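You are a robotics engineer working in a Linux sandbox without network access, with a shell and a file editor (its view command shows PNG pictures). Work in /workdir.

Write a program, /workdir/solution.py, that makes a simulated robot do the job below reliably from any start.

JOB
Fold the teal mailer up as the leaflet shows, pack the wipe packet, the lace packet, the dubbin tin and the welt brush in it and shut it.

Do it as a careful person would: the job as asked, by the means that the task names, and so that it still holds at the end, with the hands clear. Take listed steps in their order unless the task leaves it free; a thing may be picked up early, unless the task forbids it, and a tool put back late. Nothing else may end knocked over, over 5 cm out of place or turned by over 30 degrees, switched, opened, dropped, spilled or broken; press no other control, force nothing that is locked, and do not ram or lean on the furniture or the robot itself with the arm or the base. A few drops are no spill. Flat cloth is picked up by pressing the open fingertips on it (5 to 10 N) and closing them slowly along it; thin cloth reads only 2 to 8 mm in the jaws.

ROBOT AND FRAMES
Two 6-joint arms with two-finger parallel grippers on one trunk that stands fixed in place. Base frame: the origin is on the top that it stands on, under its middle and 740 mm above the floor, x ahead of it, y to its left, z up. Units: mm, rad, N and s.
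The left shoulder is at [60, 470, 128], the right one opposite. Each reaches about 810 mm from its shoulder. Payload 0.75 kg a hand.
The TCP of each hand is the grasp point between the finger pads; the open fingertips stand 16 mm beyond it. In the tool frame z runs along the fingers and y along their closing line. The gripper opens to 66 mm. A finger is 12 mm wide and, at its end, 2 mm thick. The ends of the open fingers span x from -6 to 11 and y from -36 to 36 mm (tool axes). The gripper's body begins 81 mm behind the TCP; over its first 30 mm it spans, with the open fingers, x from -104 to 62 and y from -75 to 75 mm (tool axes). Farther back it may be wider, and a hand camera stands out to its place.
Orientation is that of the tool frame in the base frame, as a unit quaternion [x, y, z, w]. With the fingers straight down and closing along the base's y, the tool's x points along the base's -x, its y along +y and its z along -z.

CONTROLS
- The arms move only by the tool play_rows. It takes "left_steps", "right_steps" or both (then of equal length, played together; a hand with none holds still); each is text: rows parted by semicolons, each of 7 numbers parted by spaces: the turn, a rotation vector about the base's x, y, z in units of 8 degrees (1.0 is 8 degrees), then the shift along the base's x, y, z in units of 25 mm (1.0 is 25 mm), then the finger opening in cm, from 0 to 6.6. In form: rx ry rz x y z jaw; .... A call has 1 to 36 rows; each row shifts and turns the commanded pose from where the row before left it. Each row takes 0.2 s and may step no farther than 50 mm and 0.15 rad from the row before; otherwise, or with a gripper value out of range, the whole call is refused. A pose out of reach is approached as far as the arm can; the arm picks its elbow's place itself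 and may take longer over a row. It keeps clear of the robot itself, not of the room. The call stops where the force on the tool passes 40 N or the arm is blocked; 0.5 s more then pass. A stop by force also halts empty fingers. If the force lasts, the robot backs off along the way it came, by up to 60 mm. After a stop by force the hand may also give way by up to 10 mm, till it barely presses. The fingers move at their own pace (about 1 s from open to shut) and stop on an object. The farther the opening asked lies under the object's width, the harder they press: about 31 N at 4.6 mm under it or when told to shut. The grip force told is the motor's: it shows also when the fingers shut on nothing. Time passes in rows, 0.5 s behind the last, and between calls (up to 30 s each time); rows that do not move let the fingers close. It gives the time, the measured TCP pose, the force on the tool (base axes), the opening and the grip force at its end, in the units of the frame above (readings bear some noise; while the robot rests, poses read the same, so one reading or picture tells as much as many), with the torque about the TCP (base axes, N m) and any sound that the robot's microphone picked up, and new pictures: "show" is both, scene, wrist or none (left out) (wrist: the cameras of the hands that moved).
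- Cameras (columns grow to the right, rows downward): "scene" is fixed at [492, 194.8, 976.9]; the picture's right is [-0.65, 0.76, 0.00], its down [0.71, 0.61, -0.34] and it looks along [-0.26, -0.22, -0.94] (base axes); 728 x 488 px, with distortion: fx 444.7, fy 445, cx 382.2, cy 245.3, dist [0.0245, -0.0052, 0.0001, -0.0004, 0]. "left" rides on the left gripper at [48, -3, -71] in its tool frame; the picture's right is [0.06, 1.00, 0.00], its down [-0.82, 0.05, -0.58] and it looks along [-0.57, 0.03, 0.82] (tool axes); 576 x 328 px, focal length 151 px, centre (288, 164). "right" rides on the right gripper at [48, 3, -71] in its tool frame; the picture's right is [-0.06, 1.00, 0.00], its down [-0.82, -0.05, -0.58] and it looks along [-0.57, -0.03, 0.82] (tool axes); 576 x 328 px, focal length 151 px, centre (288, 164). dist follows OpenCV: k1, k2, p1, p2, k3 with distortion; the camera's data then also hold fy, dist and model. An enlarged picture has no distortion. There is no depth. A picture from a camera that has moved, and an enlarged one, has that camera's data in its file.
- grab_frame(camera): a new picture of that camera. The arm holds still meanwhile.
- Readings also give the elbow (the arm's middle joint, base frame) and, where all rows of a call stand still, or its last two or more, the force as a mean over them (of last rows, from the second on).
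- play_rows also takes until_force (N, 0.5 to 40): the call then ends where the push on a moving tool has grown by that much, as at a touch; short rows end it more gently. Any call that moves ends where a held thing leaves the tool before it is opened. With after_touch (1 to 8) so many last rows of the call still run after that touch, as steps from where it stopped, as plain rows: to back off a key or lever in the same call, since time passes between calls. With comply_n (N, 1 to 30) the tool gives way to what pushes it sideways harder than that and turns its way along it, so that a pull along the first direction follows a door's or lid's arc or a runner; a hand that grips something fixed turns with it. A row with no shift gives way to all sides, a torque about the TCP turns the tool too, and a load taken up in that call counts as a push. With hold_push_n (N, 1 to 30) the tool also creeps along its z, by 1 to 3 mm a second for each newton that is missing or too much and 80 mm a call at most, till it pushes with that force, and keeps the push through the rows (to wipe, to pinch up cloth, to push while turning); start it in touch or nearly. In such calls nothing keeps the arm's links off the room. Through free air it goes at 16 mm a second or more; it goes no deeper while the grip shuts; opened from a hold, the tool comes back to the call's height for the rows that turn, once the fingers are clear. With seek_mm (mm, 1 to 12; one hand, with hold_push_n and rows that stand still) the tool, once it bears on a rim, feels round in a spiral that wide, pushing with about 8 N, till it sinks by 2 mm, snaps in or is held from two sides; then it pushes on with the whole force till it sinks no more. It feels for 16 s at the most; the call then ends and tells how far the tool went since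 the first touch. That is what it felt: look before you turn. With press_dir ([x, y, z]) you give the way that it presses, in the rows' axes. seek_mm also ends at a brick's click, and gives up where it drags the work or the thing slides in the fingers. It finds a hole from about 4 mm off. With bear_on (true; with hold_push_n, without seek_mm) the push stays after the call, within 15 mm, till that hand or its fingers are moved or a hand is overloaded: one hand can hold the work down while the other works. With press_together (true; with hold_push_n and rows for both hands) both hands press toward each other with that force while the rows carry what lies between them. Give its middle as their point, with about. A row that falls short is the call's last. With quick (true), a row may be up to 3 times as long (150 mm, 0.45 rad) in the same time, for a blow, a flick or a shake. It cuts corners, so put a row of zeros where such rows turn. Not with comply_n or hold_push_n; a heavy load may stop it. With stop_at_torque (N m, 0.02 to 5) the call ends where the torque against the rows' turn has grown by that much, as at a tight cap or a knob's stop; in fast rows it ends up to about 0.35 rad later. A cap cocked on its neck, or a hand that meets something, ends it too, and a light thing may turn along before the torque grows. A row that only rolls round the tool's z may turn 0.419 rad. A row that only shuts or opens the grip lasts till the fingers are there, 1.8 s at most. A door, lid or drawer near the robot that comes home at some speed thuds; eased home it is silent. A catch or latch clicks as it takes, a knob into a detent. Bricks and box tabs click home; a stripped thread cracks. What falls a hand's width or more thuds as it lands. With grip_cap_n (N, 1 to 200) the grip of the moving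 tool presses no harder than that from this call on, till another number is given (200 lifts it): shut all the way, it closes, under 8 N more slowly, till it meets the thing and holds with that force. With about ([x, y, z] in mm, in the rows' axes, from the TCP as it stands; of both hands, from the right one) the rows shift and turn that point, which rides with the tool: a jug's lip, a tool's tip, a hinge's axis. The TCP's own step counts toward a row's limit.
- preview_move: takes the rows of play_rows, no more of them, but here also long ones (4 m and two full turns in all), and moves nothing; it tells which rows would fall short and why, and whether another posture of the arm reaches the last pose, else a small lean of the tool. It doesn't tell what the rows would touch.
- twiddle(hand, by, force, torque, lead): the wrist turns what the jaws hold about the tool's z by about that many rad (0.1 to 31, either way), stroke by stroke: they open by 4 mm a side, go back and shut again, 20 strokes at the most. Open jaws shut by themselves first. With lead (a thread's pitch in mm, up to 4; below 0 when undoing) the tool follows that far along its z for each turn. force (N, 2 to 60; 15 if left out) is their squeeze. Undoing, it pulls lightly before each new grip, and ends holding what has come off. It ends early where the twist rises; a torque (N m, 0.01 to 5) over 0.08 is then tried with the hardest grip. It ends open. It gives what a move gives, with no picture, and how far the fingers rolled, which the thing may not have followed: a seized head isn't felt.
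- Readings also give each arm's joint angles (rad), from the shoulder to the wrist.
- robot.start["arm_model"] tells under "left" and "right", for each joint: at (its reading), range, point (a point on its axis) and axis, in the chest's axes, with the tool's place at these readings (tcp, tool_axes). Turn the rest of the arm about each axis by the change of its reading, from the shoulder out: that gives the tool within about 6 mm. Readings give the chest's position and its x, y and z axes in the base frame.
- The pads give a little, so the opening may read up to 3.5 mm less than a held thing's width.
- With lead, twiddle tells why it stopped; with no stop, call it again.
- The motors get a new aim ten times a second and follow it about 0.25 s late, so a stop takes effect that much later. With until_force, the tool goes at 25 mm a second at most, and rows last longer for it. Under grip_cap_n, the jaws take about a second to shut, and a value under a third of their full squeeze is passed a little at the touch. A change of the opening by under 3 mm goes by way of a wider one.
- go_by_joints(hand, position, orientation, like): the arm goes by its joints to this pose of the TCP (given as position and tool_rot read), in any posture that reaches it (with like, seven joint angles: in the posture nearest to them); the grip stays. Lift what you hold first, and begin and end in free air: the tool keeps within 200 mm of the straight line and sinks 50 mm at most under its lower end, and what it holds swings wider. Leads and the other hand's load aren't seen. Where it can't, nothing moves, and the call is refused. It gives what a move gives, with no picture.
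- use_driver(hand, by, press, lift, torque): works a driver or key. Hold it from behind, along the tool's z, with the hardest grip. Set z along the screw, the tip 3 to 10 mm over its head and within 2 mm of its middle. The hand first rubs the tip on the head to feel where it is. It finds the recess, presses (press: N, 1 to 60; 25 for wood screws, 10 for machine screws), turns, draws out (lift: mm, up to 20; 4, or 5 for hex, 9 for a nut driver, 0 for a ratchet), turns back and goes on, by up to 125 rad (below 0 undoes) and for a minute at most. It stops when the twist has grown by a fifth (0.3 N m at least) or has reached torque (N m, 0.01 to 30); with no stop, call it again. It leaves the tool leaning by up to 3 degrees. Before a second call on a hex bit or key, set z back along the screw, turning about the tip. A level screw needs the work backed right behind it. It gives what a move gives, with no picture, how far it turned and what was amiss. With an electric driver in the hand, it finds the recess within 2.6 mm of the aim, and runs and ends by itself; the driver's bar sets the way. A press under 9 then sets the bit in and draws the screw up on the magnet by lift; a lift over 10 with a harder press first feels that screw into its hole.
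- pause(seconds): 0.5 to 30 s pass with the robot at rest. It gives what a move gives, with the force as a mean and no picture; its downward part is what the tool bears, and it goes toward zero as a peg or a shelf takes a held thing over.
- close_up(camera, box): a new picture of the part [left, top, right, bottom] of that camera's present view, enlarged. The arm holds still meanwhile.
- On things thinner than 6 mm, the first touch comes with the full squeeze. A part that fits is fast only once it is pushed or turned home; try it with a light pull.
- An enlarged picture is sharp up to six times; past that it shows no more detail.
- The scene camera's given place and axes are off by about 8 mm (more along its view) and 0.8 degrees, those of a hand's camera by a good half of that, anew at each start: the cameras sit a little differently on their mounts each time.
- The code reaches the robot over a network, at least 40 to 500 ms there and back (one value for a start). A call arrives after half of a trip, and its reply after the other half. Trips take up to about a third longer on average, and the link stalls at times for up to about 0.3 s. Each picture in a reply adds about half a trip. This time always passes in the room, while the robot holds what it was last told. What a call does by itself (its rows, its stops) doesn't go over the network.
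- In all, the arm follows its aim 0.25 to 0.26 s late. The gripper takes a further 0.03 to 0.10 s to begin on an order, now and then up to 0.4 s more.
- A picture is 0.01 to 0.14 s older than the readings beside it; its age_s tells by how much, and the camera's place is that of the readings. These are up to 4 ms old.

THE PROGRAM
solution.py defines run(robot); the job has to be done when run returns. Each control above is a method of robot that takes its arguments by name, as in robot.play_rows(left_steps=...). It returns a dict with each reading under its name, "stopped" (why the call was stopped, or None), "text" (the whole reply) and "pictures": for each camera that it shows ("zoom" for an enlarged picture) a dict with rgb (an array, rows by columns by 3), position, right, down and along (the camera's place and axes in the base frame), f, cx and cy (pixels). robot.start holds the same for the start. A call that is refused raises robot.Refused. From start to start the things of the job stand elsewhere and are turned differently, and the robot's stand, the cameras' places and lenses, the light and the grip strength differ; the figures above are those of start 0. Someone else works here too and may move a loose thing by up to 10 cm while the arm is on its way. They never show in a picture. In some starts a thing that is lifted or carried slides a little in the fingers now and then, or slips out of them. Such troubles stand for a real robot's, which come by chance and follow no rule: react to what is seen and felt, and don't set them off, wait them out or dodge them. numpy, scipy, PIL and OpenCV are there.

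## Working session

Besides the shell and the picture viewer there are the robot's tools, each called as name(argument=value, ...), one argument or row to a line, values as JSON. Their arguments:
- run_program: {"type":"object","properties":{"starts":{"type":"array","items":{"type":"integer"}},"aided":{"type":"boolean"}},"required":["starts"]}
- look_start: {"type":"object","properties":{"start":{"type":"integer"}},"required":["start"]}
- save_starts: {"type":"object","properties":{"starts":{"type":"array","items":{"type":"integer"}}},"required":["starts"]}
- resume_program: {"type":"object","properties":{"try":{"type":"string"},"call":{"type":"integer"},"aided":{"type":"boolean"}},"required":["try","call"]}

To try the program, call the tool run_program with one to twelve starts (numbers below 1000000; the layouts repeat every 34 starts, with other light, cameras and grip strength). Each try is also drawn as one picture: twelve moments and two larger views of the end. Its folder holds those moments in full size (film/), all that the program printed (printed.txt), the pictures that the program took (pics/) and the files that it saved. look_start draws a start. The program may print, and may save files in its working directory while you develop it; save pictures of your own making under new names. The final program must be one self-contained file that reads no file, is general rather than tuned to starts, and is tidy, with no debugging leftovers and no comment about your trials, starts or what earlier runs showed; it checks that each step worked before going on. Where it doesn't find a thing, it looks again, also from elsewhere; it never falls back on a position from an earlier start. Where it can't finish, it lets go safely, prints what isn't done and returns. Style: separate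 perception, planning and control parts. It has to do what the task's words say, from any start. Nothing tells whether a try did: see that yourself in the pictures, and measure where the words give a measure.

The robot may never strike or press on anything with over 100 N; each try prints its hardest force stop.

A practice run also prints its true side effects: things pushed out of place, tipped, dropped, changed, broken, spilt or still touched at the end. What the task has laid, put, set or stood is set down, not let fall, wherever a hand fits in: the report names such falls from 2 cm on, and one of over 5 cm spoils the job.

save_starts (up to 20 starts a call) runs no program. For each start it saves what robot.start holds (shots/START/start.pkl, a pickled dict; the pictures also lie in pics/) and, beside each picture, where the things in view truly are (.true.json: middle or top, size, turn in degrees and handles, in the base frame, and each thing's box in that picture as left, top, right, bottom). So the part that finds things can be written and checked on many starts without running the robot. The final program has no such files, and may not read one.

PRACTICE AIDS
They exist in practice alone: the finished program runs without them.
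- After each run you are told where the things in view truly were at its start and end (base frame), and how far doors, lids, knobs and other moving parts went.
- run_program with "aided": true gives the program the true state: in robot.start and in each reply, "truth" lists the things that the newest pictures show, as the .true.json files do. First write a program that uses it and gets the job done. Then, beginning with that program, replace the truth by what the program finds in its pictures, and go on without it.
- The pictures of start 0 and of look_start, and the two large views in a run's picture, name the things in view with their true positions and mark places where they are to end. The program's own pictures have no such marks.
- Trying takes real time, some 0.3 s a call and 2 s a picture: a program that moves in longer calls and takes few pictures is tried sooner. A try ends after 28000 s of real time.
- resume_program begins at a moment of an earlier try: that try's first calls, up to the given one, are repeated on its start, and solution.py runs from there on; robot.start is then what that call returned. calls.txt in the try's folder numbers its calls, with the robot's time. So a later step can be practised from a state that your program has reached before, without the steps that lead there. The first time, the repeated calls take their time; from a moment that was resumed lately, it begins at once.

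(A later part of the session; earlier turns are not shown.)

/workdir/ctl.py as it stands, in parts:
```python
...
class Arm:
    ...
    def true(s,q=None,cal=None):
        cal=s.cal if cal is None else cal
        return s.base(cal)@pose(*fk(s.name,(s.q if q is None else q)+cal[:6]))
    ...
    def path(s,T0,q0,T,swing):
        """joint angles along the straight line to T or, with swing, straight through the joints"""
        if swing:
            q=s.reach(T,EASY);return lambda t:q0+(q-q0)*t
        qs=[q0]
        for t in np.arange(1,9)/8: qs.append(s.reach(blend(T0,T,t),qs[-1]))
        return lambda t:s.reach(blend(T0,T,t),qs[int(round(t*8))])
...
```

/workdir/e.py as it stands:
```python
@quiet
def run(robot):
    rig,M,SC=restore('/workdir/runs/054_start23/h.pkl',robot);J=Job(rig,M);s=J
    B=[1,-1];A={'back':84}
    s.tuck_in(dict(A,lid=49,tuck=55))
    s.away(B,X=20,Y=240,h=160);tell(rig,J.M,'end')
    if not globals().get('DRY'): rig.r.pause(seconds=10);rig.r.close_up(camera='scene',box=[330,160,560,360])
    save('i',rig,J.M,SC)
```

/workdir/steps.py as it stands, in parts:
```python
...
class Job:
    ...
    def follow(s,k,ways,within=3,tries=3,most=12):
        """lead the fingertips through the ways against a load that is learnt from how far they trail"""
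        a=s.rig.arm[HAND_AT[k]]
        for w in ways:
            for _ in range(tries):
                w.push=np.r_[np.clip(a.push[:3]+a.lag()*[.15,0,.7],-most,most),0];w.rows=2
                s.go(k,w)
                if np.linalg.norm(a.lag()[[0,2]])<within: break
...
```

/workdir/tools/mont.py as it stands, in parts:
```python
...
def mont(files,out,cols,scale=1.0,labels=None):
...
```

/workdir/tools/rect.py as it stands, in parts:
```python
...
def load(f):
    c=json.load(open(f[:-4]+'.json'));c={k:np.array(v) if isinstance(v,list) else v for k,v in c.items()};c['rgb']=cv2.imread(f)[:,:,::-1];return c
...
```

View /workdir/view/a.png

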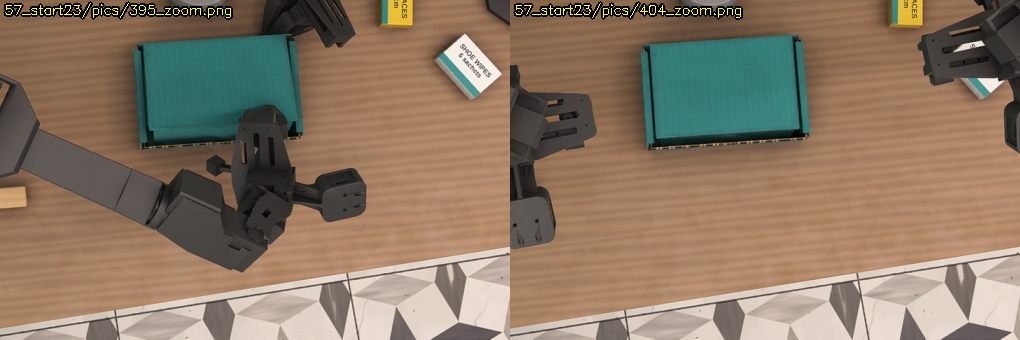

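```bash
cd /workdir
mkdir -p old src && cp kin.py model.py ctl.py steps.py dev.py e.py old/
python3 - <<'EOF'
import json,glob
f=glob.glob('/workdir/shots/23/pics/*scene.true.json')[0]
T=json.load(open(f));T=T if isinstance(T,list) else T.get('things',T)
for t in T:
    if 'inside' in t['name'] or 'mailer' not in t['name'] or t['name']=='teal mailer': print(t)
EOF
cat tools/lay.py | head -30; cat runs/040_start23/log.txt | cut -c1-200 | head -40
```

```text
{'name': 'teal mailer', 'centre': [228.0, 7.0, 2.0], 'size': [196.0, 118.0, 3.0], 'yaw': 88.0, 'tilt': 0, 'foot_top_z': [0.0, 3.0], 'box': [383, 214, 480, 279]}
{'name': 'wipe packet', 'centre': [173.0, 325.0, 9.0], 'size': [70.0, 48.0, 17.0], 'yaw': 32.0, 'tilt': 0, 'foot_top_z': [0.0, 17.0], 'box': [551, 179, 590, 219]}
{'name': 'teal mailer inside', 'top': [224.0, 7.0, 3.0], 'size': [152.0, 91.0], 'yaw': 88.0}
{'name': 'lace packet', 'centre': [69.0, 249.0, 9.0], 'size': [75.0, 40.0, 17.0], 'yaw': -11.0, 'tilt': 0, 'foot_top_z': [0.0, 17.0], 'box': [517, 141, 538, 176]}
{'name': 'dubbin tin', 'centre': [171.0, -372.0, 9.0], 'size': [55.0, 55.0, 18.0], 'yaw': -29.0, 'tilt': 0, 'foot_top_z': [0.0, 18.0], 'box': [242, 234, 269, 259]}
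{'name': 'welt brush', 'centre': [247.0, -301.0, 10.0], 'size': [80.0, 26.0, 20.0], 'yaw': 85.0, 'tilt': 0, 'foot_top_z': [0.0, 20.0], 'box': [273, 269, 311, 284]}
import sys,pickle,json; sys.path.insert(0,'/workdir')
from model import *
from kin import rz
ims=[];S=4.
for n in range(34):
    st=pickle.load(open(f'/workdir/shots/{n}/start.pkl','rb'));v=View(st['pictures']['scene'])
    T={}
    for c in ('scene','left','right'):
        for t in json.load(open(f'/workdir/shots/{n}/pics/000_{c}.true.json'))['things']: T[t['name']]=t
    Y,X=np.meshgrid(np.arange(-620,620,S),np.arange(-300,620,S));P=np.stack([X,Y,0*X],-1)
    u,d=v.project(P,v.T);im=cv2.remap(np.ascontiguousarray(v.rgb[:,:,::-1]),u[...,0].astype('f4'),u[...,1].astype('f4'),1)
    px=lambda p:(int((p[1]+620)/S),int((p[0]+300)/S))
    m=T['teal mailer'];c=np.array(m['centre']);R=rz(np.radians(m['yaw']-90))
    cv2.putText(im,f"{n}: {c[0]:.0f},{c[1]:.0f} {m['yaw']-90:.0f}",(2,14),0,.5,(0,255,255),2);cv2.circle(im,px((0,0)),11,(0,0,255),1)
    ims.append(im)
for k in (0,1):
    L=ims[k*17:k*17+17]+[ims[0]*0]*3
    cv2.imwrite(f'/workdir/view/lay{k}.png',np.vstack([np.hstack(L[i:i+5]) for i in range(0,20,5)]))
{'back ear+': 93.2, 'outer+': 0.2, 'wing+': 0.5, 'back': -0.1, 'top+': -0.0, 'inner-': -0.1, 'inner+': -0.0, 'lid': -0.0, 'top-': -0.1, 'outer-': 0.2, 'back ear-': 93.2, 'wing-': 0.4, 'front': 84.4, '
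  at (221.0 3.0) 0.2 306
SAVED b at call 95 t 287.9
lifted #102 r(62 -23 70) e(0 -1 -3) F(1 1 -3) w2 | (221 4 25) 91 5 front=81
under #105 l(3 214 9) e(3 2 -1) F(-2 3 2) w0 | (224 3 28) 92 6 
pinned #109 l(4 212 9) e(4 0 -1) F(-1 1 0) w0 r(-31 -47 3) e(-1 -1 -2) F(2 6 18) w40 | (224 0 2) 92 0 front=85 inner+=4 outer+=7 top+=4
roll #110 l(1 96 96) e(1 -3 -0) F(-1 1 -1) w0 | (224 0 2) 92 0 inner+=5 outer+=86 top+=6
roll #111 l(1 72 86) e(1 -2 -0) F(-2 4 4) w0 | (224 0 2) 92 0 fear+=107 inner+=13 outer+=92 top+=30
roll #112 l(1 65 57) e(1 0 0) F(-2 -1 5) w0 | (224 -1 2) 92 0 fear+=89 inner+=35 outer+=87 top+=90
roll #113 l(2 68 48) e(2 2 -1) F(-1 -2 6) w0 | (224 -1 2) 92 0 inner+=64 outer+=89
rest #114 l(1 155 139) e(1 -1 -0) F(2 -3 0) w0 | (224 -1 2) 92 0 inner+=31 outer+=49 top+=49
  at (221.8 -6.0) 1.3 279
lifted #123 l(61 24 70) e(-1 1 -3) F(1 -1 -2) w2 | (220 -2 23) 90 5 front=82
  !! stopped in row 1 (right hand): the force on the tool passed its limit at 41 N (the readings are from after the stop); the commanded pose is now the measured one []
under #128 r(19 -219 13) e(18 -7 3) F(-7 -13 34) w0 | (221 -3 27) 90 5 
pinned #132 l(-32 51 3) e(-2 5 -2) F(0 -4 11) w40 r(20 -215 13) e(19 -3 3) F(-1 -3 27) w0 | (225 2 2) 89 0 front=84 inner-=3 outer+=42 outer-=7 top+=47 top-=4
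roll #133 r(14 -100 89) e(13 -1 -7) F(-0 -2 -0) w0 | (225 2 2) 89 0 inner-=5 outer-=84 top-=6
roll #134 r(15 -74 80) e(14 0 -6) F(-3 -4 4) w0 | (225 2 2) 89 0 fear-=127 inner-=11 outer-=93 top-=29
roll #135 r(15 -63 66) e(15 1 9) F(-8 -14 24) w0 | (225 2 2) 89 0 fear-=143 inner-=1 outer-=95 top-=86
roll #136 r(16 -64 65) e(15 3 16) F(-11 -14 31) w0 | (225 2 2) 89 0 inner-=-1 top-=88
rest #137 r(18 -158 135) e(18 -1 -4) F(2 1 -1) w0 | (225 2 2) 89 0 inner-=2 outer-=52 top-=47
  at (224.0 3.8) -0.9 281
SAVED c at call 139 t 394.6
  at (337.6 -1.6) -1.5 265
  at (337.5 -1.8) -1.6 222
ear held #162 l(-16 43 3) e(-2 1 -2) F(1 -0 14) w40 r(-91 -92 43) e(-0 1 2) F(-1 -3 0) w2 | (338 0 2) 89 0 front=85 inner+=30
back 30 #163 l(-11 46 3) e(3 3 -2) F(3 -1 10) w40 r(-53 -97 54) e(14 -3 1) F(-4 1 -2) w3 | (347 3 2) 93 0 back=27 bear-=89 outer-=51
back 62 #164 l(-11 46 3) e(3 3 -2) F(2 -1 11) w41 r(-24 -98 52) e(14 -5 4) F(-4 -4 3) w2 | (347 3 2) 93 0 back=57 bear+=89 bear-=85 fear-=94
pin off #166 l(41 226 168) e(2 -4 8) F(4 -3 1) w66 r(-21 -99 52) e(17 -6 3) F(-2 -2 2) w2 | (350 2 2) 93 0 outer-=50 top-=46
back 75 #167 l(41 227 168) e(2 -3 8) F(3 -2 1) w66 r(-11 -99 47) e(17 -6 4) F(-2 -2 6) w2 | (350 2 2) 93 0 back=68 bear-=83 outer-=48
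  at (350.1 0.7) 2.8 155
more #169 r(-16 -99 33) e(2 0 2) F(-6 -4 10) w2 | (350 2 2) 93 0 back=90 outer-=25
  at (349.5 0.5) 3.0 138
more #171 r(-15 -99 34) e(2 1 0) F(3 5 8) w2 | (350 2 2) 93 0 bear-=84 outer-=32
  at (349.4 0.5) 3.0 135
SAVED d at call 172 t 459.2
ready #173 l(6 181 96) e(1 -4 10) F(-0 -0 1) w66 r(-15 -99 34) e(2 1 0) F(2 4 7) w2 | (350 2 2) 93 0 top+=46
down #174 l(12 105 36) e(8 4 12) F(1 -1 2) w66 r(-15 -100 33) e(3 -1 -0) F(2 2 5) w2 | (353 0 2) 92 0 fear+=80 inner+=44 outer+=7 outer-=35 top+=87
jaw 26 g1.0 #175 l(10 88 32) e(5 1 8) F(-2 5 1) w27 r(-14 -101 33) e(3 -2 -0) F(2 1 4) w2 | (354 -2 2) 92 0 bear+=104 bear-=86 fear+=102 inner+=54 outer+=16 outer-=39 top+=102
jaw 16 g0.1 #176 l(11 90 31) e(6 -1 8) F(5 -5 3) w16 r(-14 -101 33) e(3 -2 -0) F(1 2 5) w2 | (354 -2 2) 92 0 bear+=97 fear+=96 inner+=55 outer+=11
```

View /workdir/view/lay0.png

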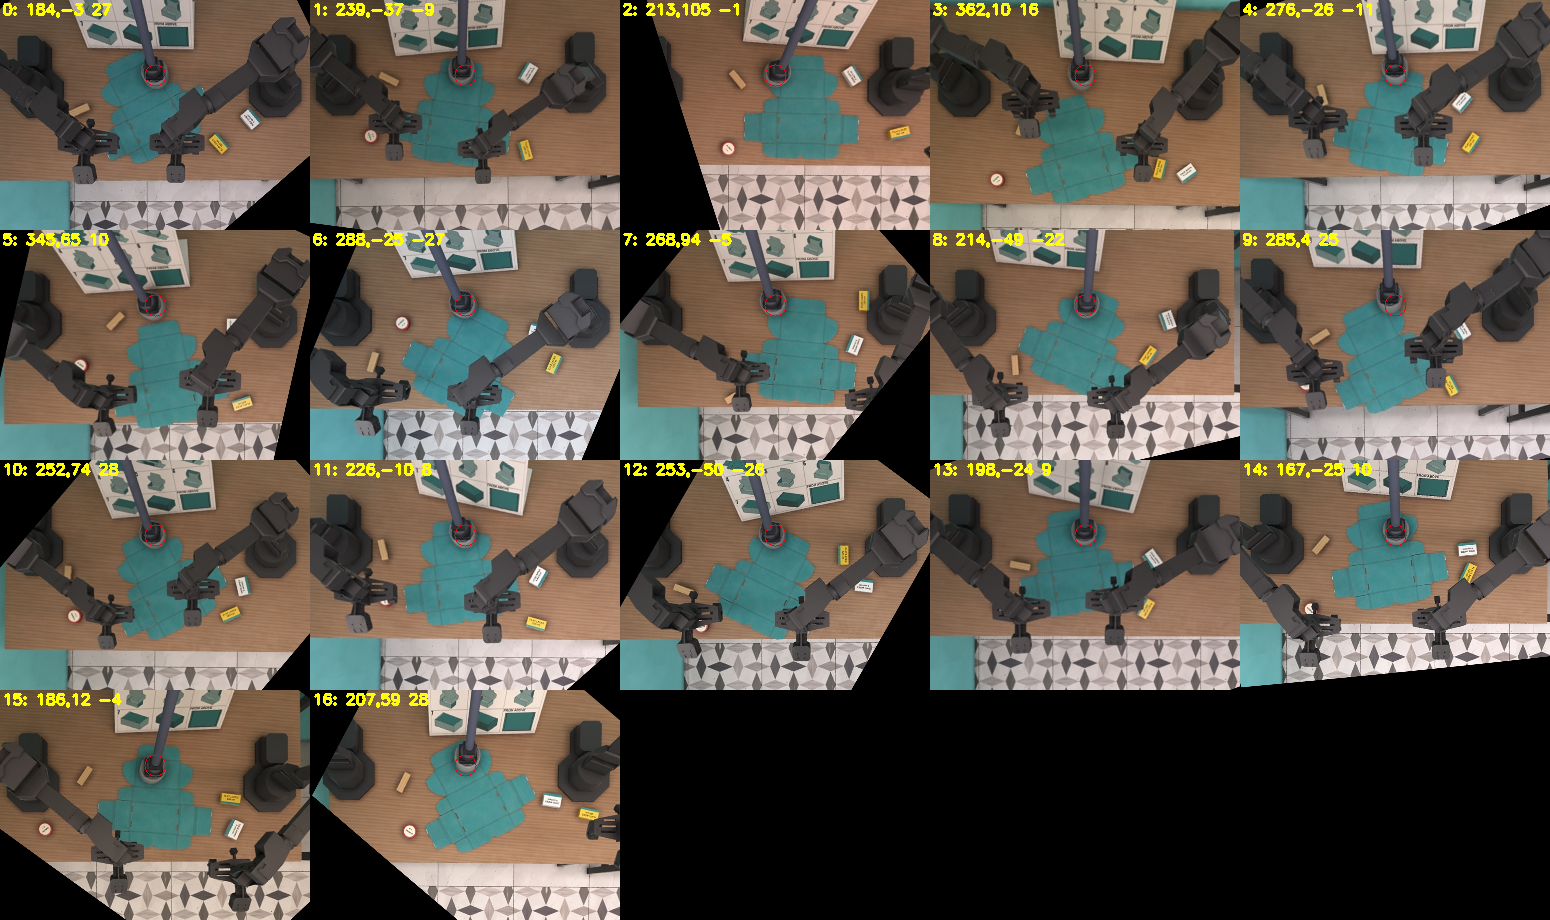

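```bash
cd /workdir && cat > /tmp/c.py <<'EOF'
import pickle,json,numpy as np,cv2,sys
sys.path.insert(0,'tools');from mont import mont
np.set_printoptions(precision=2,suppress=True,linewidth=200)
P=[];Q=[];crops=[]
for n in range(34):
    st=pickle.load(open(f'shots/{n}/start.pkl','rb'))
    for h,s in (('left',1),('right',-1)): P.append(np.array(st[h+'_position'])*[1,s,1]);Q.append(np.delete(st[h+'_joint angles'],2))
    for c in ('left','right'):
        for t in json.load(open(f'shots/{n}/pics/000_{c}.true.json'))['things']:
            b=t.get('box')
            if b and 'mailer' not in t['name'] and min(b[2]-b[0],b[3]-b[1])>22 and b[0]>12 and b[1]>12 and b[2]<560:
                im=st['pictures'][c]['rgb'][b[1]-10:b[3]+10,b[0]-10:b[2]+10,::-1];k=130/max(im.shape[:2]);crops.append((t['name'],cv2.resize(im,None,fx=k,fy=k,interpolation=cv2.INTER_CUBIC)))
P=np.array(P);Q=np.array(Q);print(P.min(0),P.max(0));print(Q.min(0),Q.max(0));print(st.keys())
out=[]
for nm in ('wipe','lace','dubbin','welt'): out+=([c for n,c in crops if n.startswith(nm)]+[np.zeros((9,9,3),np.uint8)]*9)[:9]
mont(out,'view/a.png',9,1,['']*36)
EOF
python3 /tmp/c.py
```

```text
[267.1  24.9 203. ] [414.8 470.4 313.9]
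[ 0.   -0.34  0.53 -0.    1.49 -0.  ] [1.1  0.73 1.83 0.   1.9  1.09]
dict_keys(['stopped', 'text', 'time_s', 'left_position', 'left_tool_rot', 'left_ft_force', 'left_torque', 'left_gripper_width', 'left_grasp_force', 'left_joint angles', 'left_elbow', 'right_position', 'right_tool_rot', 'right_ft_force', 'right_torque', 'right_gripper_width', 'right_grasp_force', 'right_joint angles', 'right_elbow', 'chest position', 'chest axes', 'pictures', 'arm_model'])
```

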